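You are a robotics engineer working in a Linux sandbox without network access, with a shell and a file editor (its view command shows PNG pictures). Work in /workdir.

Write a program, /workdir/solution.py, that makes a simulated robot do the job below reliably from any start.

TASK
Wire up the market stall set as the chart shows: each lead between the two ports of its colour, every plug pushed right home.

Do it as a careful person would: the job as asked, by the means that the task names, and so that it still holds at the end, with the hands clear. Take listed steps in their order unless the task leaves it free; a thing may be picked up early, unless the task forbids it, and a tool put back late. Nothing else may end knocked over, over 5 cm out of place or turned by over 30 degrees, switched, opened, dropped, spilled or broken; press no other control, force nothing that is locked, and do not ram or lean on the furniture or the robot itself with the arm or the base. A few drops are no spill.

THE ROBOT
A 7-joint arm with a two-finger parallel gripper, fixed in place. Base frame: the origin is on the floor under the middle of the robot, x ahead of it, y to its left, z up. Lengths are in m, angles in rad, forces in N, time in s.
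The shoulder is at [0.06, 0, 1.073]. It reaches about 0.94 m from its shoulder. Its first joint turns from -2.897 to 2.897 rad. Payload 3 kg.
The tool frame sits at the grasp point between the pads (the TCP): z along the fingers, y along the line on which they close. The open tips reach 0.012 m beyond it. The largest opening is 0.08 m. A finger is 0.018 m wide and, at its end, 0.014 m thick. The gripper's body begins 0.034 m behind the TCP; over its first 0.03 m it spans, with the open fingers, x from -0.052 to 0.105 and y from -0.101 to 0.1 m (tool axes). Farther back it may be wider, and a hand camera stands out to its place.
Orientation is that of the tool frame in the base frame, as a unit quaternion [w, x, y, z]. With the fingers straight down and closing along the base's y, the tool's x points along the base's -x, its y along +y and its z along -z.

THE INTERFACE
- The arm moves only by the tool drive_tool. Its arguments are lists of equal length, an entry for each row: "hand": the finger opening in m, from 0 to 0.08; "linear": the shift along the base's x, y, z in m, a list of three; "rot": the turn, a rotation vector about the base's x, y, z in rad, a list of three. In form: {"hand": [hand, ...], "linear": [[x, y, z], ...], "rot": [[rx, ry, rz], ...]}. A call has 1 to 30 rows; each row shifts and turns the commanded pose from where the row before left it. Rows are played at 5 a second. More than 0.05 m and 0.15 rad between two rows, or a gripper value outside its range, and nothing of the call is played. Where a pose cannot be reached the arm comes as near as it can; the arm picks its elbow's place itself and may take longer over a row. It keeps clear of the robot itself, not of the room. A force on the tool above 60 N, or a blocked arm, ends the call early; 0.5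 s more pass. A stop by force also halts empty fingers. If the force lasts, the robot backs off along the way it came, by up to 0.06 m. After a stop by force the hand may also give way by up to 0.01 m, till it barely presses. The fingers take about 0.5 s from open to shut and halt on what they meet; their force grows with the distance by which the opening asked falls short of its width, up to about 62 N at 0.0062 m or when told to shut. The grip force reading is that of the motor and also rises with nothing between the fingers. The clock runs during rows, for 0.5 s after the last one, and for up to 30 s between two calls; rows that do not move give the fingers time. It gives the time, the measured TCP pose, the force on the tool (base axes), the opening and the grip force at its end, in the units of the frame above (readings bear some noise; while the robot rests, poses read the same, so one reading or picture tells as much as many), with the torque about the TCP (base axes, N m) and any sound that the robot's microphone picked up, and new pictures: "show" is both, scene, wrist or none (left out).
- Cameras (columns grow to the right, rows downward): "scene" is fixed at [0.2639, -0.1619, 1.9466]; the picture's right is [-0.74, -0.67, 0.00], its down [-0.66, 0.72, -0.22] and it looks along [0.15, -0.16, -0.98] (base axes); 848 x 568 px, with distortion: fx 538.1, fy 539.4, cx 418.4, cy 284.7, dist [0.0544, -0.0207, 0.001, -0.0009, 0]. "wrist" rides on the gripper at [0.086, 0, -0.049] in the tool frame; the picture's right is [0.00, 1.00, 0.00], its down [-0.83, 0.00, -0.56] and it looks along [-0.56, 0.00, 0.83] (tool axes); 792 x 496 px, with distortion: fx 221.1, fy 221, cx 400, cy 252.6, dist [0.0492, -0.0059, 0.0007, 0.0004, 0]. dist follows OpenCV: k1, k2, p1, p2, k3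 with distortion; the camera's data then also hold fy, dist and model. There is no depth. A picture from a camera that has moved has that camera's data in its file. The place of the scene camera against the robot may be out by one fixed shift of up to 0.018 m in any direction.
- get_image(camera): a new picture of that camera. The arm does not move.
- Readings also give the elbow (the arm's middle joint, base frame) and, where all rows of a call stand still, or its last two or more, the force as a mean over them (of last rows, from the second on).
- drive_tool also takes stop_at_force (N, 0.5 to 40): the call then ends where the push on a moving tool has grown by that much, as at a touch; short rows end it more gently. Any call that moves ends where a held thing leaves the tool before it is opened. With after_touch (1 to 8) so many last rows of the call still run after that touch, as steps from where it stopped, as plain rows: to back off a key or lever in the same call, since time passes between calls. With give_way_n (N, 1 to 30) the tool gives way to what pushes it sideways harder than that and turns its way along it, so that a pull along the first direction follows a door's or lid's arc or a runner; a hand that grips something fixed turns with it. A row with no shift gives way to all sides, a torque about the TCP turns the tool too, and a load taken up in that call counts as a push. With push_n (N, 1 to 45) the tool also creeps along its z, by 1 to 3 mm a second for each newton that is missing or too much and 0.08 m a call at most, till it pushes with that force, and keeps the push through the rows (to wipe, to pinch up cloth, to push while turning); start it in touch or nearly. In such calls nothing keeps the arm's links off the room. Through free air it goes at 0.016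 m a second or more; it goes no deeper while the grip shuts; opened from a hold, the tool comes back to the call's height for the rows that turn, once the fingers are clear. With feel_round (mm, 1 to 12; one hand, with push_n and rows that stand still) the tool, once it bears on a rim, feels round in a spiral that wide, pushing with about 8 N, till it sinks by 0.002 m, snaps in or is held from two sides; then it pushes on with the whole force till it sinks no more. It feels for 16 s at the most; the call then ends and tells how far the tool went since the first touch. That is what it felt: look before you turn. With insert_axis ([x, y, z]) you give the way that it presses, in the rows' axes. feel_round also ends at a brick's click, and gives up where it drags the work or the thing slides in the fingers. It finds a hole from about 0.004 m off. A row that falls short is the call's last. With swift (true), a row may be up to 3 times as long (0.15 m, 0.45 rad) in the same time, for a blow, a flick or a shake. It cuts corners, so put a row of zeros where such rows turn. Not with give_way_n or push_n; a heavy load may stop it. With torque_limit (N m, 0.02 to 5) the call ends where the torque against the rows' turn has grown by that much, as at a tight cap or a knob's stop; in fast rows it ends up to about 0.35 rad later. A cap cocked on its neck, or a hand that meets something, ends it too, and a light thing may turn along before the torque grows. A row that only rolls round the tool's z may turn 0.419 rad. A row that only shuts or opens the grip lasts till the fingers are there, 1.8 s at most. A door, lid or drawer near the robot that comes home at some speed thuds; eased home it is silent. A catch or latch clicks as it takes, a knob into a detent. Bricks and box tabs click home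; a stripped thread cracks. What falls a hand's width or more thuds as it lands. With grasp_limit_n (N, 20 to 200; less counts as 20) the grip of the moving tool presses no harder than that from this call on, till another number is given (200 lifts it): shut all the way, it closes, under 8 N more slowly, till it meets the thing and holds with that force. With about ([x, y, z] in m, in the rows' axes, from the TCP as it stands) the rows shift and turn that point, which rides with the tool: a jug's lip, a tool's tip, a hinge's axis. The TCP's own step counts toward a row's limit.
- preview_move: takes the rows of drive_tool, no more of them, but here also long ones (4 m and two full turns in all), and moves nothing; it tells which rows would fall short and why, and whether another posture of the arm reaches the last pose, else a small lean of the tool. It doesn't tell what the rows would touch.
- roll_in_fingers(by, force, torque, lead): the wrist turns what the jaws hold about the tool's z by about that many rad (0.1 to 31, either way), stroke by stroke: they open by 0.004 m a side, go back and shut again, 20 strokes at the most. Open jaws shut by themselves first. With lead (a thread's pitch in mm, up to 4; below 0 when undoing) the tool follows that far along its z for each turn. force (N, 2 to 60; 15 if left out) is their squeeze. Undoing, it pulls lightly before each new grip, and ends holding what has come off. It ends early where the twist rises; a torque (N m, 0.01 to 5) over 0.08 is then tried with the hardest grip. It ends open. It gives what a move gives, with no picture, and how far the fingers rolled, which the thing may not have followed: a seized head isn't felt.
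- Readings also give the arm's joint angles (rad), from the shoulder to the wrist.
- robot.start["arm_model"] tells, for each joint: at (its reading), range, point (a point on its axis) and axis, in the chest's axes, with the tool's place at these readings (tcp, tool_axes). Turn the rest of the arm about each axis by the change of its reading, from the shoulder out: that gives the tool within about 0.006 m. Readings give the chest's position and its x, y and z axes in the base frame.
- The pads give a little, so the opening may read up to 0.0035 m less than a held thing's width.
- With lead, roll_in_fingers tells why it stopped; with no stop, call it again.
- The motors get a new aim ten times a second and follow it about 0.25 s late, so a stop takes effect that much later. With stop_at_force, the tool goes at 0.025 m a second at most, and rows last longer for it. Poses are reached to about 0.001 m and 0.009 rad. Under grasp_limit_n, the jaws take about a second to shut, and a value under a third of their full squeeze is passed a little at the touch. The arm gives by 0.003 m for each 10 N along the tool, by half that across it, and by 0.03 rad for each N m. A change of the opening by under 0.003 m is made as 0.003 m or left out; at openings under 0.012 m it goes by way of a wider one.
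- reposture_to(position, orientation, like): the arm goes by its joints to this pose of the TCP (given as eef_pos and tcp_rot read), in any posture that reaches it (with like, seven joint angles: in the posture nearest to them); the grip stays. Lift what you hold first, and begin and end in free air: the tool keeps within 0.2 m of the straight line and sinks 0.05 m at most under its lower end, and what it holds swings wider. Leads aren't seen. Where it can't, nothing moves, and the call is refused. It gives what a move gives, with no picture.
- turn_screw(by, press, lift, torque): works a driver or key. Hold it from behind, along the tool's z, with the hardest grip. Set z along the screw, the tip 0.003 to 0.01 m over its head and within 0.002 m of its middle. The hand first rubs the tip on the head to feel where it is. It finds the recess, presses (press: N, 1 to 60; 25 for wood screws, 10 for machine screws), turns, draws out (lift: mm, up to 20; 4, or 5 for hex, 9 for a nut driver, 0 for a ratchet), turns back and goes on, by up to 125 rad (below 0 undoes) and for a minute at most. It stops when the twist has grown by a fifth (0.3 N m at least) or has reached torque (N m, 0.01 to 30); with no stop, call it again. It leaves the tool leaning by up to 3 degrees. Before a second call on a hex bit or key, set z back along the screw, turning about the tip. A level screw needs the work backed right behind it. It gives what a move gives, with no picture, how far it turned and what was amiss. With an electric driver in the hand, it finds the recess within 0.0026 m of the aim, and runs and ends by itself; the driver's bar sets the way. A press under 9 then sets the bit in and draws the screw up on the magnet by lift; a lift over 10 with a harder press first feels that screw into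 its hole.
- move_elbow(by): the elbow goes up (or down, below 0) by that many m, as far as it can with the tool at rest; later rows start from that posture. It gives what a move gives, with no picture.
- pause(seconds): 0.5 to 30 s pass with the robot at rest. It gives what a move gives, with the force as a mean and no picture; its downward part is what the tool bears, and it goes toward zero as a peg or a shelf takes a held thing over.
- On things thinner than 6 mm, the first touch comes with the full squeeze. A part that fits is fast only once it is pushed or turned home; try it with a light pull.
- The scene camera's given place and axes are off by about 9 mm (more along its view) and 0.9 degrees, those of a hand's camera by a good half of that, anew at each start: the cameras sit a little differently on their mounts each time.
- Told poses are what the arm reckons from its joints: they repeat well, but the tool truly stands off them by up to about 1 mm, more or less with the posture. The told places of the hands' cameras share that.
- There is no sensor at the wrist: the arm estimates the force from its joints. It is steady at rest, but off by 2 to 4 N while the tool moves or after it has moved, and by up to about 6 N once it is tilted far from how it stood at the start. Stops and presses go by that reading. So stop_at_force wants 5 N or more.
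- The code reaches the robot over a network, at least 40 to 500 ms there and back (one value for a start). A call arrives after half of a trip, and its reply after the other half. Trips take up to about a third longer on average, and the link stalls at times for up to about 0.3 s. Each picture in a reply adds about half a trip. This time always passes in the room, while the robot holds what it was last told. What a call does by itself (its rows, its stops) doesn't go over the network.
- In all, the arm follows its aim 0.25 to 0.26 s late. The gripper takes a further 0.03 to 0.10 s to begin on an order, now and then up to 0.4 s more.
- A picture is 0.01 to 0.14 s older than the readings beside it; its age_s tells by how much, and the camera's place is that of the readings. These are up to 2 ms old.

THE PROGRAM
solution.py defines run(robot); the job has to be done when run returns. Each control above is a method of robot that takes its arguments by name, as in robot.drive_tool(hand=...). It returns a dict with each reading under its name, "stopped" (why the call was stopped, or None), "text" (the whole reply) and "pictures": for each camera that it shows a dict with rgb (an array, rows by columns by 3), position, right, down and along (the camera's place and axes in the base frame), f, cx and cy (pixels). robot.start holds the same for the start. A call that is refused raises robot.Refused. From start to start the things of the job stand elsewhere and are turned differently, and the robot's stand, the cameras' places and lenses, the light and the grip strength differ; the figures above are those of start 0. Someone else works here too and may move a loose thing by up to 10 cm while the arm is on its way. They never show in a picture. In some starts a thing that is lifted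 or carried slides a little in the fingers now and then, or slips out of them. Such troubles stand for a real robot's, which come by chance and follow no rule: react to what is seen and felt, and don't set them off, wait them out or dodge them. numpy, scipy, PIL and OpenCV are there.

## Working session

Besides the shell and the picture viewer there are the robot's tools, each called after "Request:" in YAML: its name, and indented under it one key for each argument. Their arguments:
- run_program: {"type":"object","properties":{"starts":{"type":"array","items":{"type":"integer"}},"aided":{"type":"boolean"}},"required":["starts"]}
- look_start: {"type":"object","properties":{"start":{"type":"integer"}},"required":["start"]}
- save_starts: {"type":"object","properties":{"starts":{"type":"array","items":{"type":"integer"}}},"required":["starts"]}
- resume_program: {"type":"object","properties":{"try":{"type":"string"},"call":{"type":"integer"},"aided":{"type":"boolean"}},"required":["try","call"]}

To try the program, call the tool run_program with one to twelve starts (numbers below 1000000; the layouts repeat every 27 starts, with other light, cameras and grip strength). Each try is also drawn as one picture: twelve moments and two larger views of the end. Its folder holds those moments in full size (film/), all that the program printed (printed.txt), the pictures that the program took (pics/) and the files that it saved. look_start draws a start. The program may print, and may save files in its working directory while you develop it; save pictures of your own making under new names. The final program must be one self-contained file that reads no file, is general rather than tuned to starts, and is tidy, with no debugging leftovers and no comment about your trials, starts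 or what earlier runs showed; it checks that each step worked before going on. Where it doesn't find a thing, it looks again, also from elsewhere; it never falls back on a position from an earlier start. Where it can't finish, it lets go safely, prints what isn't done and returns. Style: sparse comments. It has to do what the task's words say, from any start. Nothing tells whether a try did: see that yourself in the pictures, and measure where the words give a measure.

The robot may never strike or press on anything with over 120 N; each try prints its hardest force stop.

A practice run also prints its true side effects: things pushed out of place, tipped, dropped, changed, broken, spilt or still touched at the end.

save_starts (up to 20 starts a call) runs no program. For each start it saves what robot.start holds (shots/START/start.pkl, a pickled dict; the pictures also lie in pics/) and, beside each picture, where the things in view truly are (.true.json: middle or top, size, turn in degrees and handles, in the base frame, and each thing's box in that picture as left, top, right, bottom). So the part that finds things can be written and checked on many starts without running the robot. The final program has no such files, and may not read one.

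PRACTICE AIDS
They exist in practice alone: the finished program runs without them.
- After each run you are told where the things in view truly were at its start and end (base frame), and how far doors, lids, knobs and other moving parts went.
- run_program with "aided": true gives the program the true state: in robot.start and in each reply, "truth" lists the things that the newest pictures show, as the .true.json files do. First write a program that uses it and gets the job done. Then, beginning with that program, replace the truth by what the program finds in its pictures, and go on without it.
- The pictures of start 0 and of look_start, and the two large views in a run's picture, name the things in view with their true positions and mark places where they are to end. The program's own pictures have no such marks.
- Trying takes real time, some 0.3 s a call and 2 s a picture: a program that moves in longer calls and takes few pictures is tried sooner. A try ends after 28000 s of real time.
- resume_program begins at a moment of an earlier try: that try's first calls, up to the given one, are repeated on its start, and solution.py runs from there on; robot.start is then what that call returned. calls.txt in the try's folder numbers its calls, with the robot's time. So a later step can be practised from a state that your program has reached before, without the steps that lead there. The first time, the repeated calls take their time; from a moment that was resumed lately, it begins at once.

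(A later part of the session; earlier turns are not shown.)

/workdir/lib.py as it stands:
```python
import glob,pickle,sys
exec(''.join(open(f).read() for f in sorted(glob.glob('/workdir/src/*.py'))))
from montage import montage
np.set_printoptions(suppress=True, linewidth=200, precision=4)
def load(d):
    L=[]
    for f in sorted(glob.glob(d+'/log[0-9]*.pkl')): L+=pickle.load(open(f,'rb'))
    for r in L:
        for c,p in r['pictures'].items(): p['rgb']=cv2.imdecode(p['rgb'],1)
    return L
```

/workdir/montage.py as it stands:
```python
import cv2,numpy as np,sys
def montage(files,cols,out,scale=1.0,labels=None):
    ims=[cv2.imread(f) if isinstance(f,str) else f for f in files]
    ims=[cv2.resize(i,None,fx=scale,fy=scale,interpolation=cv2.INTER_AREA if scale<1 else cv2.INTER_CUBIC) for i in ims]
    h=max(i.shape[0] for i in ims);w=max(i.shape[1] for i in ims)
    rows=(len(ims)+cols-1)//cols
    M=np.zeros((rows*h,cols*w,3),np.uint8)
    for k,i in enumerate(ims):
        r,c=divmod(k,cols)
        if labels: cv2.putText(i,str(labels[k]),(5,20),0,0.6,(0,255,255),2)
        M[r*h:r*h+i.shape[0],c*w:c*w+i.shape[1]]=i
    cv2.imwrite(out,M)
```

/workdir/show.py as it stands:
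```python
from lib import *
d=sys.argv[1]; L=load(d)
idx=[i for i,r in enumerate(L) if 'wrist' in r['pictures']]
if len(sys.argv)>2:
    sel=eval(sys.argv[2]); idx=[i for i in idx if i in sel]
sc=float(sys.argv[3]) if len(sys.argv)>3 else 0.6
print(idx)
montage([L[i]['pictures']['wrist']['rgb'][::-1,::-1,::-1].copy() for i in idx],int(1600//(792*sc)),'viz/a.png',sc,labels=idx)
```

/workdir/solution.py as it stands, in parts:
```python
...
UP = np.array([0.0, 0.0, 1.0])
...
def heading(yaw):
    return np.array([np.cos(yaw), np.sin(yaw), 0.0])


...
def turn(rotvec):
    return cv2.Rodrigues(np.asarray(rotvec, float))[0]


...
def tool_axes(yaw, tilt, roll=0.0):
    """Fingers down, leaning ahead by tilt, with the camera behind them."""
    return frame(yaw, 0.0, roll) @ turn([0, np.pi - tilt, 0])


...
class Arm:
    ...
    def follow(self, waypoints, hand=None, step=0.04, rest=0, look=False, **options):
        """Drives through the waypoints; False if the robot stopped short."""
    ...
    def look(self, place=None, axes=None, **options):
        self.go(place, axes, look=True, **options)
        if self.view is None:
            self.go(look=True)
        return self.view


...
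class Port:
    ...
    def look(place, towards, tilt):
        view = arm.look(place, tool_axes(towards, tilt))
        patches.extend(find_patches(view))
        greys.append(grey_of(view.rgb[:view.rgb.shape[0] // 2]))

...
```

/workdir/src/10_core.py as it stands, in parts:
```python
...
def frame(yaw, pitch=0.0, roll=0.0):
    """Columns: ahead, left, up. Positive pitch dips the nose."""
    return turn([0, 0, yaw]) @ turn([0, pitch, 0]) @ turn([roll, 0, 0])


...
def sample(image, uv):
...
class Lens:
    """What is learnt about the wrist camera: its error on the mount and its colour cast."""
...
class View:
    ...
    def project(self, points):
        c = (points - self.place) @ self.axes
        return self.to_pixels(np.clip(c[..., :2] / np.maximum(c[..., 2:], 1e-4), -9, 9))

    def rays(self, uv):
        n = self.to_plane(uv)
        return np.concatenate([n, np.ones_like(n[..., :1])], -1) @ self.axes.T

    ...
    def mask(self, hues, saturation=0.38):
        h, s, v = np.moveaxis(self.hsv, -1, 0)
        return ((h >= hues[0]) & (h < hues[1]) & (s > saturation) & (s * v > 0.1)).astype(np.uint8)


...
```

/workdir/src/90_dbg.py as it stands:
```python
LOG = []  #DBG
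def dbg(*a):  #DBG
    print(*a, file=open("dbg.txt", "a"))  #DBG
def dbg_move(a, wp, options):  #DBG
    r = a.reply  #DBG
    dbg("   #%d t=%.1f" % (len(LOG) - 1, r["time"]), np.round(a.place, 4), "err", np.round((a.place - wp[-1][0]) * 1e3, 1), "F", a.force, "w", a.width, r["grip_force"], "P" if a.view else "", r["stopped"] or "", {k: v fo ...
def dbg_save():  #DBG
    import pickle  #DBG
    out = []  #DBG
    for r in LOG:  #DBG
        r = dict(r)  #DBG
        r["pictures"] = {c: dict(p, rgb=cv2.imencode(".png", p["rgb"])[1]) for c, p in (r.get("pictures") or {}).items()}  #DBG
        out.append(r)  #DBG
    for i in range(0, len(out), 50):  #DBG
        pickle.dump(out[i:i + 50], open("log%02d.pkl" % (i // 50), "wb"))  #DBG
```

View /workdir/viz/a.png

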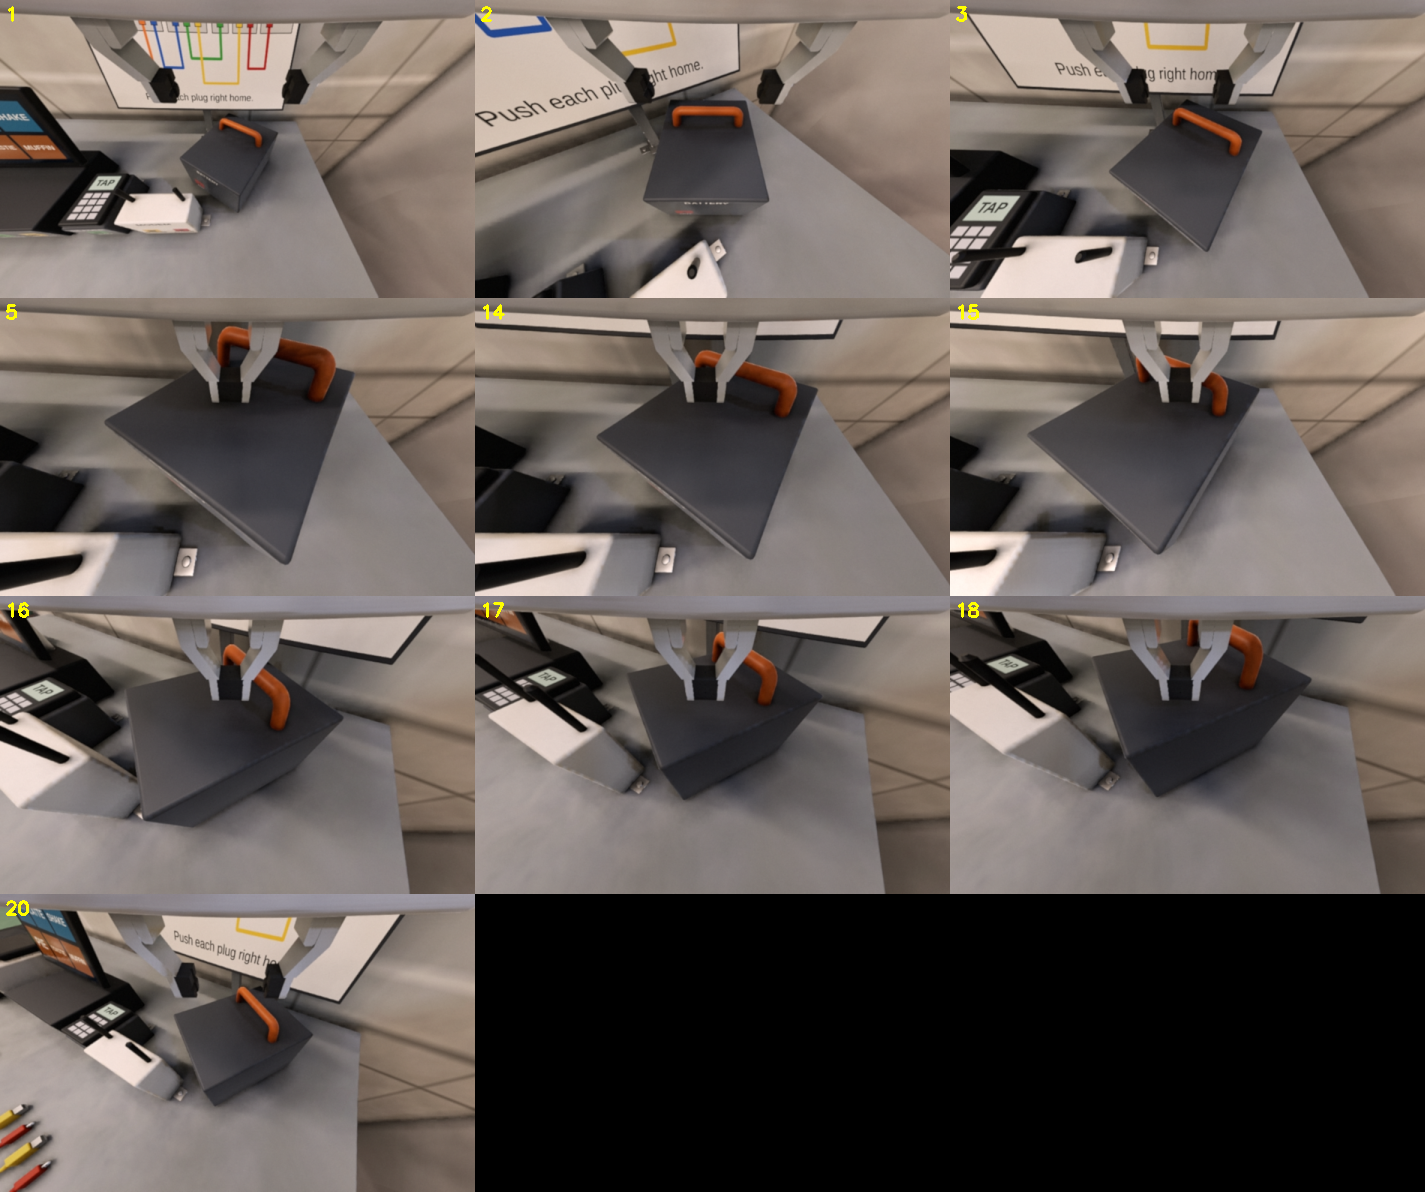

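```bash
cd /workdir && cat > exp4.py <<'E'
def run(robot):
    np.set_printoptions(suppress=True, linewidth=200)
    try: go(robot)
    finally: dbg_save()
def go(robot):
    a = Arm(robot); z=0.7305
    dbg(robot.start['arm_model'])
    def tr():
        dbg('      T',a.reply['wrist_torque'],a.reply['joint angles'])
        for t in a.reply.get('truth') or []:
            if 'batt' in t['name'] or 'drawer' in t['name']: dbg('      ',t['centre'],t['yaw'],t['tilt'])
    c=np.array([0.627,-0.605,z]); by=np.radians(-157+90); yaw=np.radians(-35)
    AX=lambda y: tool_axes(y,0.42)@turn([0,0,-np.pi/2])
    a.go(c+0.28*UP-0.08*heading(by),AX(by),hand=0.05)
    A=AX(by); g=c+0.158*UP
    a.look(g-0.05*A[:,2],A)
    a.go(g+0.004*A[:,2],step=0.01,stop_at_force=8)
    a.look(hand=0.0,rest=3); tr()
    p=a.aim.copy()
    for i in range(1,6):
        if not a.go(p+0.003*i*UP,rest=3): break
        if a.force[2]<-30: break
    a.look(); tr()
    a.look(a.aim-0.04*heading(yaw+np.pi/2),step=0.004); tr()
    a.follow([(a.aim,AX(by+0.04*i)) for i in range(1,13)],look=True); tr()
    a.look(a.aim-0.04*heading(yaw),step=0.004); tr()
    a.look(np.r_[a.aim[:2],p[2]],step=0.003); tr()
    a.go(hand=0.05,rest=2)
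    a.look(a.aim-0.06*a.aim_axes[:,2]); tr()
E
cat src/[1-5]*.py src/90_dbg.py exp4.py > solution.py
```

```text
(no output)
```

Request:
run_program:
  starts: [7]
  aided: true

```text
start 7: the program ran to its end; ended at 33 s after 16 calls; force stops 0; side effects: none; picture: runs/012_start7/film.png
truly, at the start (base frame, m): orange lead middle [0.673, 0.229, 0.734]; orange plug middle [0.805, 0.24, 0.738], turned -105.0 degrees; orange plug middle [0.772, 0.159, 0.738], turned -101.0 degrees; blue lead middle [0.638, 0.146, 0.735]; blue plug middle [0.756, 0.099, 0.735], turned -132.0 degrees; blue plug middle [0.697, 0.037, 0.736], turned -131.0 degrees; green lead middle [0.595, 0.077, 0.733]; green plug middle [0.678, -0.017, 0.735], turned -159.0 degrees; green plug middle [0.598, -0.048, 0.735], turned -159.0 degrees; yellow lead middle [0.421, -0.128, 0.733]; yellow plug middle [0.539, -0.173, 0.738], turned -131.0 degrees; yellow plug middle [0.484, -0.239, 0.738], turned -134.0 degrees; red lead middle [0.402, -0.15, 0.734]; red plug middle [0.512, -0.206, 0.736], turned -134.0 degrees; red plug middle [0.453, -0.268, 0.736], turned -137.0 degrees
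truly, at the end (base frame, m): orange lead middle [0.673, 0.229, 0.734]; orange plug middle [0.805, 0.24, 0.738], turned -105.0 degrees; orange plug middle [0.772, 0.159, 0.738], turned -101.0 degrees; blue lead middle [0.638, 0.146, 0.735]; blue plug middle [0.756, 0.099, 0.735], turned -132.0 degrees; blue plug middle [0.697, 0.037, 0.736], turned -131.0 degrees; green lead middle [0.595, 0.077, 0.733]; green plug middle [0.678, -0.017, 0.735], turned -159.0 degrees; green plug middle [0.598, -0.048, 0.735], turned -159.0 degrees; yellow lead middle [0.421, -0.128, 0.733]; yellow plug middle [0.539, -0.173, 0.738], turned -131.0 degrees; yellow plug middle [0.484, -0.239, 0.738], turned -134.0 degrees; red lead middle [0.402, -0.15, 0.734]; red plug middle [0.512, -0.206, 0.736], turned -134.0 degrees; red plug middle [0.453, -0.268, 0.736], turned -137.0 degrees; battery pack middle [0.627, -0.605, 0.814], turned -157.0 degrees
```

```bash
cd /workdir && cat runs/012_start7/dbg.txt | cut -c1-1200; python show.py runs/012_start7 "range(1,99)"
```

```text
{'at': [0.11798, -0.33249, -0.53896, 2.42252, -0.19809, 1.01648, -0.2913], 'range': [[-2.86234, 2.86234], [-1.72788, 1.72788], [-2.86234, 2.86234], [0.10472, 3.03687], [-2.86234, 2.86234], [-0.57596, 3.12414], [-3.64774, 2.07694]], 'point': [[0.06, 0.0, 0.0], [0.06, 0.0, 0.0], [-0.0424, -0.0121, 0.2987], [0.029, -0.0463, 0.3218], [0.3779, -0.1677, 0.1883], [0.3779, -0.1677, 0.1883], [0.4621, -0.193, 0.0813]], 'axis': [[0.0, 0.0, 1.0], [-0.1177, 0.993, 0.0], [-0.3242, -0.0384, 0.9452], [0.3807, 0.9094, 0.1675], [0.8143, -0.2438, -0.5267], [0.287, 0.9579, 0.0003], [-0.0003, 0.0004, -1.0]], 'slides': [False, False, False, False, False, False, False], 'tcp': [0.4621, -0.1929, -0.0187], 'tool_axes': [[-1.0, -0.0002, 0.0003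], [-0.0002, 1.0, 0.0004], [-0.0003, 0.0004, -1.0]]}
   #1 t=2.6 [ 0.5967 -0.5315  1.0105] err [ 1.  -0.1  0. ] F [-1.   3.5  0.8] w 0.0499 0.1   
   #2 t=4.2 [ 0.6199 -0.5864  0.9337] err [ 0.9 -0.2 -0.5] F [-2.4   0.3   0.18] w 0.0499 0.0 P  
   #3 t=7.2 [ 0.6271 -0.6032  0.8951] err [-0.5  3.3 10.3] F [-1.6  0.4  0.2] w 0.0499 0.0  stopped in row 6: the force on the tool changed by as much as was asked; the commanded pose now lies on the row's line, as far along as the tool got {'stopped in row 6': "the force on the tool changed by as much as was asked; the commanded pose now lies on the row's line, as far along as the tool got"}
   #4 t=9.0 [ 0.6264 -0.6033  0.8949] err [-0.7 -0.1 -0.2] F [-2.52  1.22 -0.08] w 0.0 34.5 P  
      T [-0.22, -0.18, 0.05] [-0.496, 0.986, -0.443, 1.225, 0.307, 0.613, -1.306]
       [0.627, -0.605, 0.814] -157.0 0
   #5 t=10.6 [ 0.6266 -0.6035  0.8975] err [-0.5 -0.3 -0.6] F [-2.49  0.44 -0.73] w 0.0 34.2   
   #6 t=12.0 [ 0.6267 -0.6031  0.9006] err [-0.4  0.1 -0.5] F [-0.85  0.73 -0.96] w 0.0 34.4   
   #7 t=13.4 [ 0.6265 -0.603   0.9034] err [-0.6  0.2 -0.7] F [-2.44  0.87 -0.06] w 0.0 34.1   
   #8 t=14.9 [ 0.6265 -0.6031  0.9063] err [-0.6  0.1 -0.8] F [-1.71  0.74 -0.46] w 0.0 33.9   
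   #9 t=16.3 [ 0.6265 -0.6031  0.9096] err [-0.6  0.1 -0.5] F [-1.62  1.77  0.05] w 0.0 33.6   
   #10 t=17.6 [ 0.6266 -0.6031  0.9096] err [-0.5  0.1 -0.5] F [-1.74  1.68 -0.05] w 0.0 34.4 P  
      T [-0.32, -0.25, 0.04] [-0.494, 0.962, -0.447, 1.229, 0.3, 0.632, -1.304]
       [0.627, -0.605, 0.814] -157.0 0
   #11 t=20.9 [ 0.6037 -0.636   0.9095] err [-0.5 -0.  -0.6] F [-1.79  1.79  0.78] w 0.0 34.6 P  
      T [-0.25, -0.16, -0.02] [-0.569, 0.991, -0.426, 1.164, 0.307, 0.653, -1.356]
       [0.627, -0.605, 0.814] -157.0 0
   #12 t=24.4 [ 0.603  -0.6362  0.9094] err [-1.2 -0.2 -0.7] F [-1.5   0.06 -0.23] w 0.0 34.3 P  
      T [-0.28, -0.16, 0.01] [-0.752, 0.941, -0.175, 1.187, 0.332, 0.621, -1.932]
       [0.627, -0.605, 0.814] -157.0 0
   #13 t=27.7 [ 0.5702 -0.6132  0.9094] err [-1.2 -0.2 -0.7] F [-1.79  2.88  0.77] w 0.0 34.8 P  
      T [-0.39, -0.19, -0.11] [-0.754, 0.796, -0.157, 1.445, 0.351, 0.511, -1.988]
       [0.627, -0.605, 0.814] -157.0 0
   #14 t=30.0 [ 0.57   -0.6127  0.8944] err [-1.4  0.3 -0.7] F [-2.29  2.66  1.43] w 0.0 34.2 P  
      T [-0.39, -0.26, -0.01] [-0.759, 0.819, -0.148, 1.447, 0.356, 0.487, -1.993]
       [0.627, -0.605, 0.814] -157.0 0
   #15 t=31.7 [ 0.5701 -0.6127  0.8944] err [-1.3  0.3 -0.7] F [-2.16  2.98  1.41] w 0.0502 0.0   
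   #16 t=33.1 [ 0.5515 -0.5972  0.9494] err [-1.   0.3 -0.5] F [-2.06  1.42  1.75] w 0.0502 0.0 P  
      T [-0.23, -0.1, -0.11] [-0.723, 0.66, -0.194, 1.576, 0.365, 0.52, -2.007]
       [0.627, -0.605, 0.814] -157.0 0
[2, 4, 10, 11, 12, 13, 14, 16]
```

View /workdir/viz/a.png

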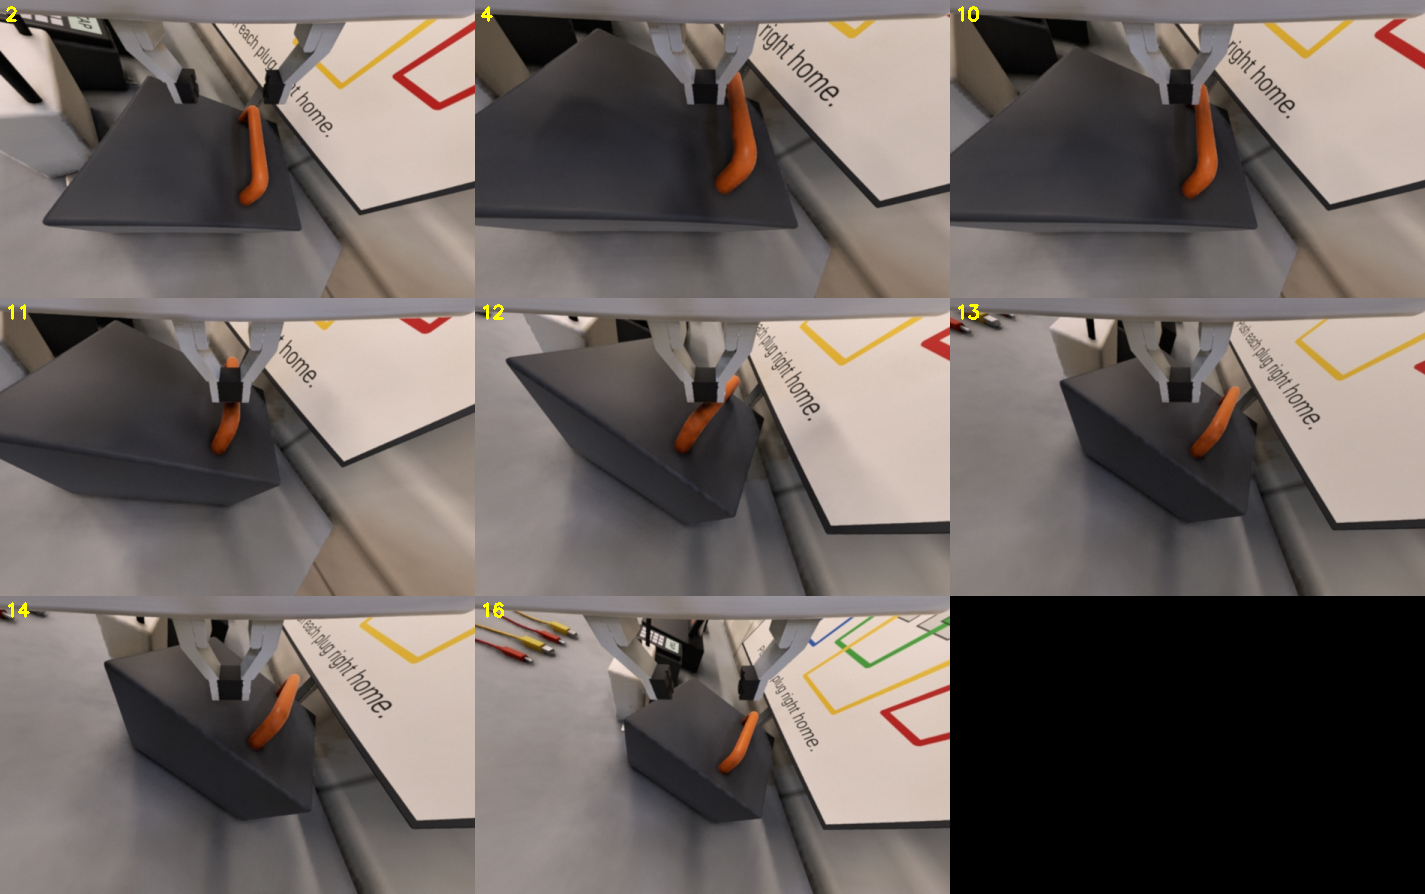

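```bash
cd /workdir && cat > t8.py <<'E'
from lib import *
S=pickle.load(open('runs/009_start7/survey.pkl','rb')); lens=Lens(); lens.error=S['error']; lens.white=S['white']
V=[View(r['pictures']['wrist'],lens) for d in ('runs/011_start7','runs/012_start7') for r in load(d)[1:] if 'wrist' in r['pictures']]
z=0.7304; c=np.array([0.627,-0.605,z]); F=frame(np.radians(-67))
g=np.stack(np.meshgrid(np.arange(-.02,.08,.001),np.arange(-.09,.09,.001),np.arange(.11,.19,.001),indexing='ij'),-1)
P=c+g@F.T; votes=0
for v in V:
    m=v.mask((0,35),0.45).astype(np.float32); votes=votes+sample(m,v.project(P))
print(len(V),votes.max())
for th in (11,13,15):
    q=g[votes>th]; print(th,q.min(0),q.max(0))
    b=q[np.abs(q[:,1])<0.03]
    if len(b): print('  bar',b.min(0),b.max(0))
def ortho(v,o,F,zz,xr,yr):
    X,Y=np.meshgrid(np.arange(xr[1],xr[0],-.001),np.arange(yr[1],yr[0],-.001),indexing='ij')
    p=o+np.stack([X,Y,0*X],-1)@F.T; p[...,2]=zz
    im=sample(v.rgb,v.project(p))[...,::-1].copy()
    im=np.uint8(255*(im/255)**0.6)
    for x in np.arange(-.5,.5,.05):
        r=int(round((xr[1]-x)*1e3)); cv2.line(im,(0,r),(999,r),(0,255,0) if abs(x)<1e-6 else (0,120,0),1); cv2.putText(im,'%d'%round(x*1e3),(0,r),0,.35,(0,0,255))
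        r=int(round((yr[1]-x)*1e3)); cv2.line(im,(r,0),(r,999),(0,255,0) if abs(x)<1e-6 else (0,120,0),1); cv2.putText(im,'%d'%round(x*1e3),(r,10),0,.35,(0,0,255))
    return im
o=S['ports'][-1][1]; R=frame(-0.6095)
ims=[ortho(V[0],o,R,z,(-.08,.4),(-.33,.18)),ortho(V[0],o,R,z+.114,(-.08,.4),(-.33,.18)),ortho(V[2],o,R,z+.002,(-.08,.4),(-.33,.18)),ortho(V[1],c,F,z+.128,(-.2,.2),(-.2,.2))]
ims.append(cv2.resize(cv2.cvtColor(np.uint8(votes.max(0).T[::-1]*14),cv2.COLOR_GRAY2BGR),None,fx=2.8,fy=2.8))
ims.append(cv2.resize(cv2.cvtColor(np.uint8(votes.max(2)[::-1]*14),cv2.COLOR_GRAY2BGR),None,fx=2.8,fy=2.8))
montage(ims,3,'viz/a.png')
def tri(obs):
    A=0;b=0
    for v,uv in obs:
        d=v.rays(np.array([791,495])-np.array(uv)/0.6); d/=np.linalg.norm(d); M=np.eye(3)-np.outer(d,d); A=A+M; b=b+M@v.place
    p=np.linalg.solve(A,b); return np.round((p-o+0.04*UP)@R*1e3)
print('chart corner',tri([(V[10],(360,213)),(V[11],(875-475,202)),(V[13],(343,465-298)),(V[15],(1287-950,524-298)),(V[0],(296,110))]))
print('chart left',tri([(V[0],(116,108)),(V[2],(1005-950,90))]))
print('antenna R',tri([(V[0],(175,190)),(V[1],(692-475,271)),(V[2],(1080-950,257))]))
print('antenna L',tri([(V[0],(119,190)),(V[9],(75,1030-894))]))
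E
python t8.py
```

```text
18 18.0
11 [ 0.012 -0.065  0.115] [0.057 0.08  0.173]
  bar [ 0.014 -0.03   0.13 ] [0.057 0.029 0.173]
13 [ 0.016 -0.062  0.118] [0.044 0.07  0.17 ]
  bar [ 0.017 -0.03   0.141] [0.044 0.029 0.17 ]
15 [ 0.019 -0.061  0.12 ] [0.041 0.062 0.169]
  bar [ 0.022 -0.03   0.144] [ 0.041 -0.007  0.165]
chart corner [ 212. -231.  178.]
chart left [217. 158. 185.]
antenna R [ 37. -15. 162.]
antenna L [ 25.  51. 176.]
```

View /workdir/viz/a.png

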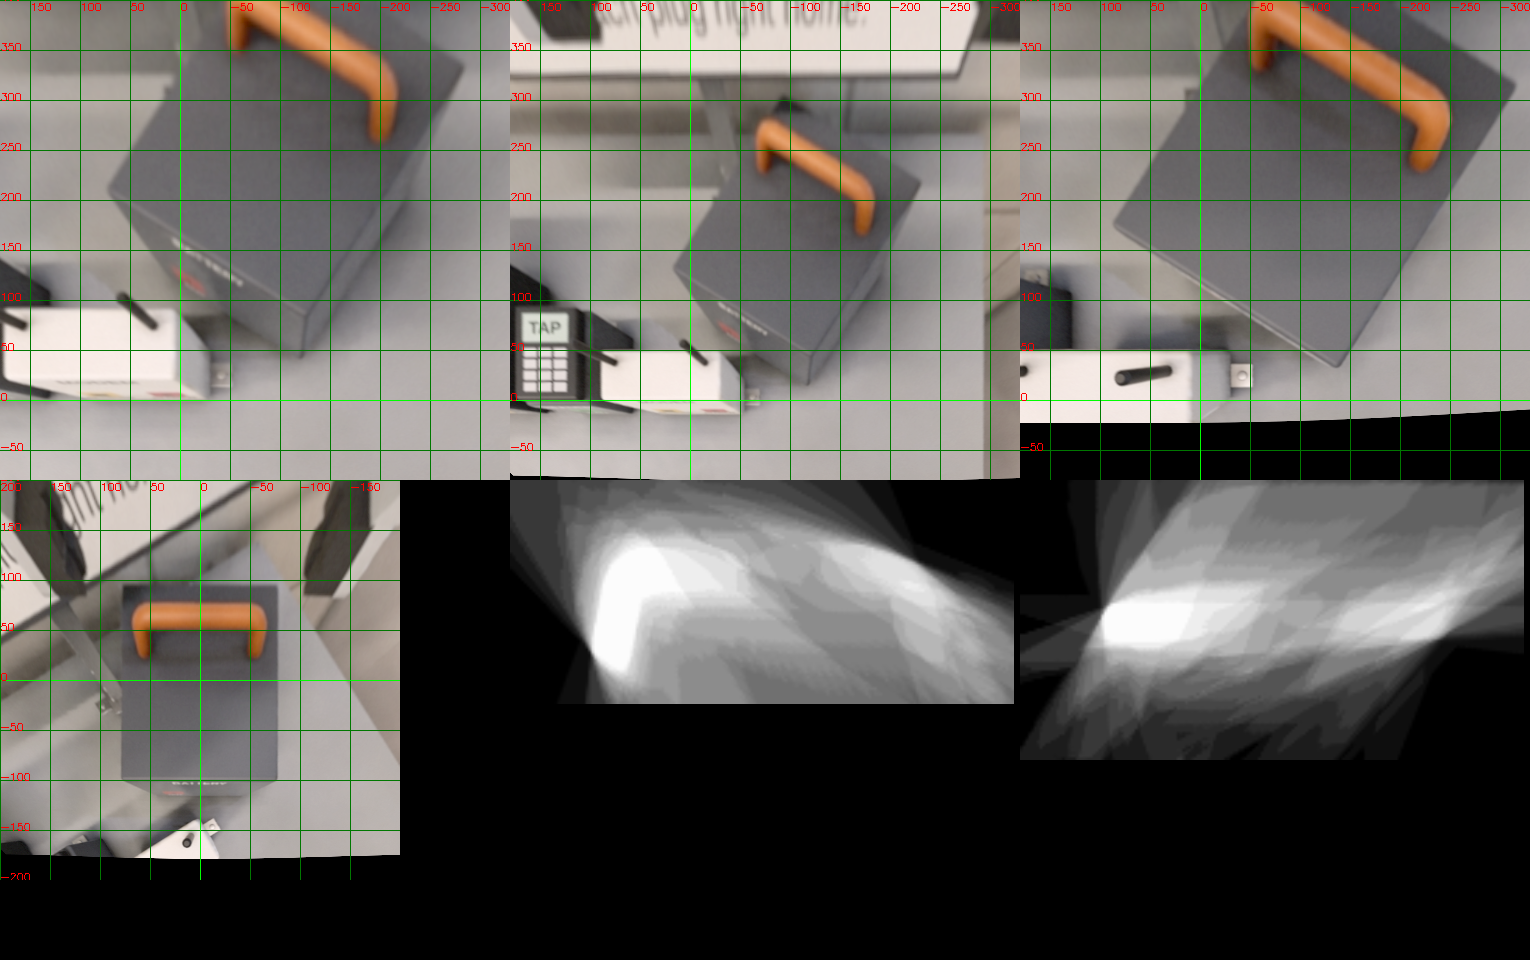

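```bash
cd /workdir && cat >> t8.py <<'E'
print('red corner',tri([(V[10],(418,106)),(V[11],(893-475,57)),(V[12],(1379-950,38)),(V[17],(869-475,710-596))]))
print('dot',tri([(V[10],(357,153)),(V[11],(833-475,106)),(V[12],(1313-950,97)),(V[13],(304,360-298)),(V[14],(853-475,451-298)),(V[15],(1299-950,451-298)),(V[16],(360,719-596))]))
print('chart corner',tri([(V[10],(360,213)),(V[11],(875-475,202)),(V[12],(1329-950,208)),(V[13],(343,465-298)),(V[14],(903-475,561-298)),(V[15],(1363-950,541-298)),(V[16],(413,827-596)),(V[17],(831-475,813-596)),(V[0],(296,110))]))
E
python t8.py | tail -3
cat > exp4.py <<'E'
def run(robot):
    np.set_printoptions(suppress=True, linewidth=200)
    try: go(robot)
    finally: dbg_save()
def go(robot):
    a = Arm(robot); z=0.7304
    def tr(name):
        dbg('      T',a.reply['wrist_torque'],a.reply['joint angles'])
        for t in a.reply.get('truth') or []:
            if name in t['name']: dbg('      ',t['centre'],t['yaw'],t['tilt']); return np.r_[t['centre'][:2],z],np.radians(t['yaw']+90)
    o=np.array([0.5531,-0.4225,z]); yaw=-0.6095; R=frame(yaw)
    a.go(o+R@[-0.12,-0.1,0.15],tool_axes(yaw,0.52),hand=0.012)
    for tilt in (0.52,0.6):
      for side in (0.03,0.05,0.07,0.085,0.092,0.097,0.101):
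        a.go(o+R@[-0.02,-0.03-side,0.05],tool_axes(yaw,tilt),rest=1)
        a.go(o+R@[0.015,-0.03-side,0.05],step=0.002,stop_at_force=6)
        dbg('   probe',tilt,side,np.round((a.place-o)@R*1e3,1))
        a.go(o+R@[-0.02,-0.03-side,0.05])
    c=np.array([0.627,-0.605,z]); by=np.radians(-157+90)
    B=frame(by); A=tool_axes(yaw,0.7)
    a.go(c+B@[-0.1,-0.068,0.05]-0.07*R[:,0],A,hand=0.0)
    a.go(c+B@[-0.1,-0.068,0.05],step=0.003,stop_at_force=8)
    for i in range(8):
        d=heading(by-0.55)
        ok=a.go(a.aim+0.01*d,step=0.003,look=True)
        dbg('     F',np.round(a.force@frame(by),1))
        c,by=tr('batt') or (c,by)
        if not ok: break
    a.look(a.aim-0.06*R[:,0])
E
cat src/[1-5]*.py src/90_dbg.py exp4.py > solution.py
```

```text
red corner [ 229. -158.  240.]
dot [ 213. -175.  200.]
chart corner [ 231. -237.  178.]
```

Request:
run_program:
  starts: [7]
  aided: true

```text
start 7: the program ran to its end; ended at 105 s after 54 calls; force stops 0; side effects: none; picture: runs/013_start7/film.png
truly, at the start (base frame, m): orange lead middle [0.673, 0.229, 0.734]; orange plug middle [0.805, 0.24, 0.738], turned -105.0 degrees; orange plug middle [0.772, 0.159, 0.738], turned -101.0 degrees; blue lead middle [0.638, 0.146, 0.735]; blue plug middle [0.756, 0.099, 0.735], turned -132.0 degrees; blue plug middle [0.697, 0.037, 0.736], turned -131.0 degrees; green lead middle [0.595, 0.077, 0.733]; green plug middle [0.678, -0.017, 0.735], turned -159.0 degrees; green plug middle [0.598, -0.048, 0.735], turned -159.0 degrees; yellow lead middle [0.421, -0.128, 0.733]; yellow plug middle [0.539, -0.173, 0.738], turned -131.0 degrees; yellow plug middle [0.484, -0.239, 0.738], turned -134.0 degrees; red lead middle [0.402, -0.15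, 0.734]; red plug middle [0.512, -0.206, 0.736], turned -134.0 degrees; red plug middle [0.453, -0.268, 0.736], turned -137.0 degrees
truly, at the end (base frame, m): orange lead middle [0.673, 0.229, 0.734]; orange plug middle [0.805, 0.24, 0.738], turned -105.0 degrees; orange plug middle [0.772, 0.159, 0.738], turned -101.0 degrees; blue lead middle [0.638, 0.146, 0.735]; blue plug middle [0.756, 0.099, 0.735], turned -132.0 degrees; blue plug middle [0.697, 0.037, 0.736], turned -131.0 degrees; green lead middle [0.595, 0.077, 0.733]; green plug middle [0.678, -0.017, 0.735], turned -159.0 degrees; green plug middle [0.598, -0.048, 0.735], turned -159.0 degrees; yellow lead middle [0.421, -0.128, 0.733]; yellow plug middle [0.539, -0.173, 0.738], turned -131.0 degrees; yellow plug middle [0.484, -0.239, 0.738], turned -134.0 degrees; red lead middle [0.402, -0.15, 0.734]; red plug middle [0.512, -0.206, 0.736], turned -134.0 degrees; red plug middle [0.453, -0.268, 0.736], turned -137.0 degrees; battery pack middle [0.627, -0.605, 0.814], turned -157.0 degrees
```

```bash
cd /workdir && grep -v '#' runs/013_start7/dbg.txt | cut -c1-150; grep '#' runs/013_start7/dbg.txt | tail -11 | cut -c1-150; python show.py runs/013_start7 "range(1,99,2)"
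```

```text
   probe 0.52 0.03 [  1.4 -60.6  50.5]
   probe 0.52 0.05 [  3.2 -79.6  50.2]
   probe 0.52 0.07 [  3.2 -99.5  49.2]
   probe 0.52 0.085 [   3.7 -115.1   50.6]
   probe 0.52 0.092 [   4.7 -121.4   49.7]
   probe 0.52 0.097 [   6.2 -126.9   50.5]
   probe 0.52 0.101 [  14.2 -131.2   49.6]
   probe 0.6 0.03 [  2.  -60.   49.6]
   probe 0.6 0.05 [  6.9 -79.7  50.2]
   probe 0.6 0.07 [  6.6 -99.4  50.3]
   probe 0.6 0.085 [   6.4 -115.2   49.1]
   probe 0.6 0.092 [   7.6 -121.8   50.7]
   probe 0.6 0.097 [  10.2 -127.1   49.6]
   probe 0.6 0.101 [  14.8 -130.5   50.4]
     F [-15.2  -2.5   2.5]
      T [-0.61, -0.37, 0.93] [-0.49, 0.826, -0.367, 1.777, 2.051, 0.344, -2.016]
       [0.627, -0.605, 0.814] -157.0 0
     F [-4.1 -4.2  1.4]
      T [-0.32, -0.28, 0.18] [-0.508, 0.846, -0.365, 1.742, 1.998, 0.333, -1.946]
       [0.627, -0.605, 0.814] -157.0 0
     F [-2.9 -2.4  0.3]
      T [-0.31, -0.19, 0.03] [-0.518, 0.864, -0.367, 1.717, 1.969, 0.333, -1.915]
       [0.627, -0.605, 0.814] -157.0 0
     F [-2.1 -1.   1.8]
      T [-0.25, -0.07, 0.02] [-0.531, 0.878, -0.37, 1.696, 1.939, 0.342, -1.89]
       [0.627, -0.605, 0.814] -157.0 0
     F [-1.9 -2.2  1.8]
      T [-0.15, -0.06, 0.1] [-0.543, 0.892, -0.375, 1.674, 1.909, 0.351, -1.864]
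       [0.627, -0.605, 0.814] -157.0 0
     F [-2.8 -1.9  1.6]
      T [-0.29, -0.18, -0.06] [-0.555, 0.908, -0.38, 1.649, 1.881, 0.361, -1.838]
       [0.627, -0.605, 0.814] -157.0 0
     F [-1.3 -1.7  1.9]
      T [-0.12, -0.08, 0.15] [-0.567, 0.923, -0.386, 1.625, 1.85, 0.37, -1.808]
       [0.627, -0.605, 0.814] -157.0 0
     F [-2.6 -2.6  0.5]
      T [-0.25, -0.21, 0.02] [-0.579, 0.941, -0.391, 1.597, 1.82, 0.382, -1.78]
       [0.627, -0.605, 0.814] -157.0 0
   #44 t=84.4 [ 0.4689 -0.4985  0.7807] err [1.  0.9 0.3] F [-2.9  1.7  2.1] w 0.0 38.9   
   #45 t=88.0 [ 0.498  -0.5195  0.7808] err [-27.3  20.    0.4] F [-3.5  0.5  0.5] w 0.0 38.8  stopped in row 15: the force on the tool changed by as 
   #46 t=89.8 [ 0.4958 -0.5263  0.781 ] err [-0.7  3.1  0.2] F [-8.24 13.01  2.51] w 0.0 39.3 P  
   #47 t=91.8 [ 0.4939 -0.5402  0.7805] err [-1.1 -0.9 -0.3] F [-5.48  2.08  1.37] w 0.0 39.3 P  
   #48 t=93.7 [ 0.4939 -0.5495  0.7802] err [ 0.3 -0.3 -0.6] F [-3.32  1.73  0.32] w 0.0 39.3 P  
   #49 t=95.6 [ 0.4917 -0.5597  0.7802] err [-0.4 -0.6 -0.6] F [-1.75  1.54  1.83] w 0.0 39.0 P  
   #50 t=97.5 [ 0.49   -0.5691  0.7806] err [-0.6 -0.2 -0.2] F [-2.71  0.88  1.8 ] w 0.0 38.6 P  
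   #51 t=99.4 [ 0.4884 -0.5791  0.7803] err [-0.7 -0.3 -0.5] F [-2.88  1.87  1.57] w 0.0 38.6 P  
   #52 t=101.5 [ 0.4868 -0.5891  0.7807] err [-0.8 -0.4 -0.1] F [-2.05  0.54  1.89] w 0.0 38.6 P  
   #53 t=103.5 [ 0.4851 -0.5997  0.7807] err [-1.1 -1.1 -0.1] F [-3.46  1.39  0.51] w 0.0 38.6 P  
   #54 t=105.0 [ 0.4362 -0.5653  0.7803] err [-0.8 -1.  -0.5] F [-3.24  0.94  0.56] w 0.0 39.6 P  
[47, 49, 51, 53]
```

```bash
cd /workdir && python - <<'E'
from lib import *
S=pickle.load(open('runs/009_start10/survey.pkl','rb'))
P=[np.r_[p[1],p[2]].round(5).tolist() for p in S['ports']]
open('exp4.py','w').write('X=np.array(%r)\n'%P+'''
def run(robot):
    np.set_printoptions(suppress=True, linewidth=200)
    try: go(robot)
    finally: dbg_save()
def go(robot):
    a = Arm(robot); z=X[4,2]-0.04
    def tr(name):
        d=robot.get_image(camera='wrist')
        for t in d.get('truth') or []:
            if name in t['name']: dbg('      ',t['centre'],t['yaw'],t['tilt'],'T',a.reply['wrist_torque'])
    p=X[9,:3]; by=X[9,3]; B=frame(by)
    a.go(p+B@[-0.06,-0.043,0.1],tool_axes(by,0.6),hand=0.0)
    a.go(p+B@[-0.02,-0.043,0.01]); tr('batt')
    for i in range(7):
        ok=a.go(a.aim+0.005*B[:,0],step=0.002,rest=2); dbg('  push',np.round((a.place-p)@B*1e3,1),np.round(a.force@B,1))
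        if not ok: break
    tr('batt')
    a.go(a.aim-0.05*B[:,0]); a.go(a.aim+0.17*UP)
    t=[t for t in robot.get_image(camera='wrist')['truth'] if 'batt' in t['name']][0]
    c=np.r_[t['centre'][:2],z]; by=np.radians(t['yaw']+90)
    AX=lambda y: tool_axes(y,0.3)@turn([0,0,-np.pi/2])
    A=AX(by); g=c+0.157*UP+0.03*heading(by)
    a.look(g-0.06*A[:,2],A,hand=0.05)
    a.go(g+0.002*A[:,2],step=0.01,stop_at_force=8)
    a.look(hand=0.0,rest=3); tr('batt')
    p=a.aim.copy()
    for i in range(1,8):
        if not a.go(p+0.003*i*UP,rest=3): break
        if a.force[2]<-40: break
    tr('batt')
    a.look(np.r_[a.aim[:2],p[2]],step=0.003); tr('batt')
    a.follow([(a.aim,AX(by+0.04*i)) for i in range(1,7)],look=True); tr('batt')
    a.follow([(a.aim,AX(by+0.04*i)) for i in range(5,-1,-1)],look=True); tr('batt')
    a.look(a.aim-0.025*heading(by+np.pi/2),step=0.003); tr('batt')
    a.go(a.place)
    a.go(hand=0.05,rest=2)
    a.look(a.aim-0.06*a.aim_axes[:,2]); tr('batt')
    a.go(a.aim-0.2*B[:,0],tool_axes(by,0.6))
    p=X[0,:3]; by=X[0,3]; B=frame(by)
    a.go(p+B@[-0.1,0.042,0.1],tool_axes(by,0.7),hand=0.0)
    a.go(p+B@[-0.02,0.042,0.01]); tr('drawer')
    for i in range(7):
        ok=a.go(a.aim+0.005*B[:,0],step=0.002,rest=2); dbg('  push',np.round((a.place-p)@B*1e3,1),np.round(a.force@B,1))
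        if not ok: break
    tr('drawer')
    a.go(a.aim-0.05*B[:,0])
''')
E
cat src/[1-5]*.py src/90_dbg.py exp4.py > solution.py
```

```text
(no output)
```

Request:
run_program:
  starts: [10]
  aided: true

```text
start 10: the program ran to its end; ended at 78 s after 51 calls; force stops 0; side effects: none; picture: runs/014_start10/film.png
truly, at the start (base frame, m): orange lead middle [0.515, 0.455, 0.74]; orange plug middle [0.641, 0.467, 0.745], turned -105.0 degrees; orange plug middle [0.62, 0.383, 0.745], turned -105.0 degrees; blue lead middle [0.511, 0.202, 0.74]; blue plug middle [0.613, 0.276, 0.742], turned -74.0 degrees; blue plug middle [0.637, 0.193, 0.742], turned -74.0 degrees; green lead middle [0.478, 0.063, 0.74]; green plug middle [0.588, 0.124, 0.742], turned -81.0 degrees; green plug middle [0.601, 0.039, 0.742], turned -81.0 degrees; yellow lead middle [0.467, -0.161, 0.74]; yellow plug middle [0.585, -0.135, 0.745], turned -99.0 degrees; yellow plug middle [0.572, -0.22, 0.745], turned -99.0 degrees; red lead middle [0.301, -0.07, 0.737]; red plug middle [0.426, -0.085, 0.743], turned -116.0 degrees; red plug middle [0.386, -0.162, 0.743], turned -117.0 degrees
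truly, at the end (base frame, m): orange lead middle [0.515, 0.455, 0.74]; orange plug middle [0.641, 0.467, 0.745], turned -105.0 degrees; orange plug middle [0.62, 0.383, 0.745], turned -105.0 degrees; blue lead middle [0.511, 0.202, 0.74]; blue plug middle [0.613, 0.276, 0.742], turned -74.0 degrees; blue plug middle [0.637, 0.193, 0.742], turned -74.0 degrees; green lead middle [0.478, 0.063, 0.74]; green plug middle [0.588, 0.124, 0.742], turned -81.0 degrees; green plug middle [0.601, 0.039, 0.742], turned -81.0 degrees; yellow lead middle [0.467, -0.161, 0.74]; yellow plug middle [0.585, -0.135, 0.745], turned -99.0 degrees; yellow plug middle [0.572, -0.22, 0.745], turned -99.0 degrees; red lead middle [0.301, -0.07, 0.737]; stall cash drawer middle [0.875, 0.484, 0.785], turned -89.0 degrees; stall till middle [0.753, 0.069, 0.866], turned -98.0 degrees
```

```bash
cd /workdir && cat runs/014_start10/dbg.txt | cut -c1-150
```

```text
   #1 t=3.2 [ 0.4775 -0.3731  0.877 ] err [ 0.1  0.4 -0.6] F [ 0.1  1.  -0.7] w 0.0 38.7   
   #2 t=4.4 [ 0.517  -0.3791  0.7877] err [0.  0.3 0.1] F [-0.3  0.3  0.3] w 0.0 39.3   
       [0.637, -0.394, 0.821] -98.0 0 T [-0.11, -0.04, -0.17]
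   #3 t=6.3 [ 0.5209 -0.38    0.7876] err [-1.   0.1 -0. ] F [-2.88  1.61 -0.3 ] w 0.0 38.0   
  push [-16. -43.  10.] [-3.1  1.2 -0.3]
   #4 t=7.9 [ 0.5228 -0.3803  0.7877] err [-4.1  0.6  0.1] F [-14.07   4.07  -2.03] w 0.0 38.7   
  push [-14.1 -43.   10.1] [-14.5   2.   -2. ]
   #5 t=9.6 [ 0.5272 -0.3813  0.7897] err [-4.6  0.3  2.1] F [-15.18   4.98   2.37] w 0.0 38.7   
  push [ -9.6 -43.4  12.1] [-15.7   2.7   2.4]
   #6 t=11.2 [ 0.5317 -0.3826  0.7907] err [-5.1 -0.3  3.1] F [-18.59   6.22   5.45] w 0.0 38.0   
  push [ -5.  -44.   13.1] [-19.3   3.4   5.4]
   #7 t=12.9 [ 0.5362 -0.3833  0.7916] err [-5.5 -0.2  4. ] F [-19.64   3.59   5.15] w 0.0 38.1   
  push [ -0.4 -44.   14. ] [-20.    0.7   5.2]
   #8 t=14.5 [ 0.5416 -0.3841  0.792 ] err [-5.  -0.3  4.4] F [-19.25   3.48   6.25] w 0.0 39.0   
  push [  5.  -44.   14.4] [-19.6   0.6   6.2]
   #9 t=16.1 [ 0.5461 -0.3845  0.7929] err [-5.5  0.   5.3] F [-18.04   5.57   7.53] w 0.0 38.3   
  push [  9.6 -43.8  15.3] [-18.7   2.9   7.5]
       [0.66, -0.398, 0.821] -98.0 0 T [-0.57, -1.5, -0.16]
   #10 t=17.4 [ 0.5015 -0.3753  0.7876] err [-0.6  1.9 -0. ] F [-1.1  0.5  0.5] w 0.0 38.4   
   #11 t=19.0 [ 0.5013 -0.3764  0.9585] err [-0.8  0.8  0.9] F [ 0.5  2.2 -0.6] w 0.0 38.6   
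   #12 t=22.6 [ 0.6713 -0.3987  0.9518] err [-0.8  1.   0.1] F [-1.33  0.71  0.22] w 0.0499 0.0 P  
   #13 t=25.8 [ 0.6901 -0.4016  0.8918] err [-0.2  0.7 -0.6] F [-0.2  0.9  1.4] w 0.0499 0.0   
   #14 t=27.5 [ 0.6906 -0.4017  0.892 ] err [ 0.3  0.6 -0.4] F [0.52 0.06 1.66] w 0.0136 50.5 P  
       [0.66, -0.398, 0.821] -98.0 0 T [0.01, -0.12, -0.21]
   #15 t=29.1 [ 0.6906 -0.4017  0.892 ] err [ 0.3  0.6 -3.4] F [-1.43  0.42 -5.13] w 0.0136 50.1   
   #16 t=30.8 [ 0.6906 -0.4017  0.892 ] err [ 0.3  0.6 -6.4] F [ -3.75   0.9  -14.45] w 0.0136 50.2   
   #17 t=32.2 [ 0.6907 -0.4016  0.8928] err [ 0.4  0.7 -8.6] F [ -3.39   1.06 -22.6 ] w 0.0136 49.8   
   #18 t=33.7 [ 0.6906 -0.4018  0.8958] err [ 0.3  0.5 -8.6] F [ -3.42   0.54 -24.96] w 0.0136 50.1   
   #19 t=35.1 [ 0.6909 -0.402   0.8981] err [ 0.6  0.3 -9.3] F [ -4.02   1.97 -25.65] w 0.0136 50.0   
   #20 t=36.5 [ 0.6908 -0.4017  0.9014] err [ 0.5  0.6 -9. ] F [ -3.77   0.91 -25.69] w 0.0136 49.7   
   #21 t=38.0 [ 0.6914 -0.4017  0.9039] err [ 1.1  0.6 -9.5] F [ -2.42   0.89 -25.87] w 0.0136 49.8   
       [0.669, -0.4, 0.829] -98.0 6 T [-0.14, -0.28, -0.13]
   #22 t=40.8 [ 0.6975 -0.4028  0.9002] err [ 7.2 -0.5  7.8] F [11.98 -1.87  1.56] w 0.0136 50.2 P  
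       [0.672, -0.4, 0.826] -98.0 3 T [-0.11, 0.02, -0.25]
   #23 t=43.5 [ 0.6923 -0.3999  0.8932] err [2.  2.4 0.8] F [-3.21  6.79 -6.37] w 0.0136 49.6 P  
       [0.662, -0.402, 0.821] -86.0 0 T [0.08, 0.06, -0.97]
   #24 t=46.0 [ 0.6912 -0.4051  0.8933] err [ 0.9 -2.8  0.9] F [-2.63 -3.91 -6.98] w 0.0139 50.1 P  
       [0.661, -0.403, 0.821] -94.0 0 T [-0.3, 0.1, 0.77]
   #25 t=49.1 [ 0.6913 -0.4219  0.8945] err [4.5 5.1 2.1] F [ 2.84 11.03 -5.41] w 0.0136 50.0 P  
       [0.662, -0.416, 0.822] -98.0 1 T [-0.05, 0.06, -0.54]
   #26 t=50.2 [ 0.6921 -0.4192  0.893 ] err [ 0.8  2.7 -1.5] F [-6.6  9.1 -9.5] w 0.0136 50.4   
   #27 t=52.1 [ 0.6922 -0.4192  0.8931] err [ 0.9  2.7 -1.4] F [-2.53  0.65  0.05] w 0.0496 0.0   
   #28 t=53.5 [ 0.6733 -0.4195  0.9517] err [-0.4 -0.1 -0.1] F [-0.65 -1.14  0.29] w 0.0496 0.1 P  
       [0.662, -0.415, 0.821] -98.0 0 T [0.02, -0.09, 0.03]
   #29 t=56.8 [ 0.4753 -0.3903  0.9518] err [-0.6 -0.2 -0. ] F [ 0.7 -0.1 -0.7] w 0.0496 0.0   
   #30 t=64.8 [0.6305 0.4618 0.8774] err [ -4.2 -16.9   0.7] F [-2.5  0.8  1.1] w 0.0 34.1   {'out of reach, approached as far as the arm can': 'row 2
   #31 t=65.7 [0.6318 0.4608 0.8753] err [-82.8 -20.8  88.6] F [-1.6  1.1  1.3] w 0.0 34.5   {'out of reach, approached as far as the arm can': 'row 1
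       [0.875, 0.484, 0.785] -89.0 0 T [-0.3, -0.12, -0.24]
   #32 t=67.5 [0.6349 0.4593 0.8762] err [-84.7 -22.5  89.5] F [-1.86  1.39  0.73] w 0.0 34.3   
  push [-100.5   22.6   99.5] [-1.8  1.5  0.7]
   #33 t=69.1 [0.6371 0.4589 0.8763] err [-87.5 -23.1  89.6] F [-3.39 -0.19 -0.04] w 0.0 34.2   
  push [-98.3  22.1  99.6] [-3.4 -0.1 -0. ]
   #34 t=70.8 [0.6402 0.4573 0.8772] err [-89.4 -24.8  90.5] F [-1.1   1.47 -0.66] w 0.0 33.7   
  push [-95.3  20.4 100.5] [-1.   1.5 -0.7]
   #35 t=72.4 [0.643  0.4558 0.8773] err [-91.6 -26.5  90.6] F [-1.41 -1.05 -1.08] w 0.0 34.0   
  push [-92.5  18.8 100.6] [-1.4 -1.  -1.1]
   #36 t=74.0 [0.6457 0.4552 0.8782] err [-93.9 -27.3  91.5] F [-0.59  0.83 -0.84] w 0.0 34.3   
  push [-89.8  18.1 101.5] [-0.6  0.9 -0.8]
   #37 t=75.8 [0.6502 0.4535 0.8792] err [-94.4 -29.2  92.5] F [-1.73 -0.06 -0.63] w 0.0 33.7   
  push [-85.4  16.2 102.5] [-1.7  0.  -0.6]
   #38 t=76.7 [0.6502 0.4536 0.8792] err [-99.4 -29.3  92.5] F [-1.7 -0.2 -0.6] w 0.0 34.4   {'out of reach, approached as far as the arm can': 'row 1
  push [-85.4  16.3 102.5] [-1.7 -0.1 -0.6]
       [0.875, 0.484, 0.785] -89.0 0 T [-0.2, -0.2, -0.27]
   #39 t=77.9 [0.6002 0.4512 0.8786] err [-99.4 -29.9  91.9] F [ 0.3  1.  -1.7] w 0.0 34.3   
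```

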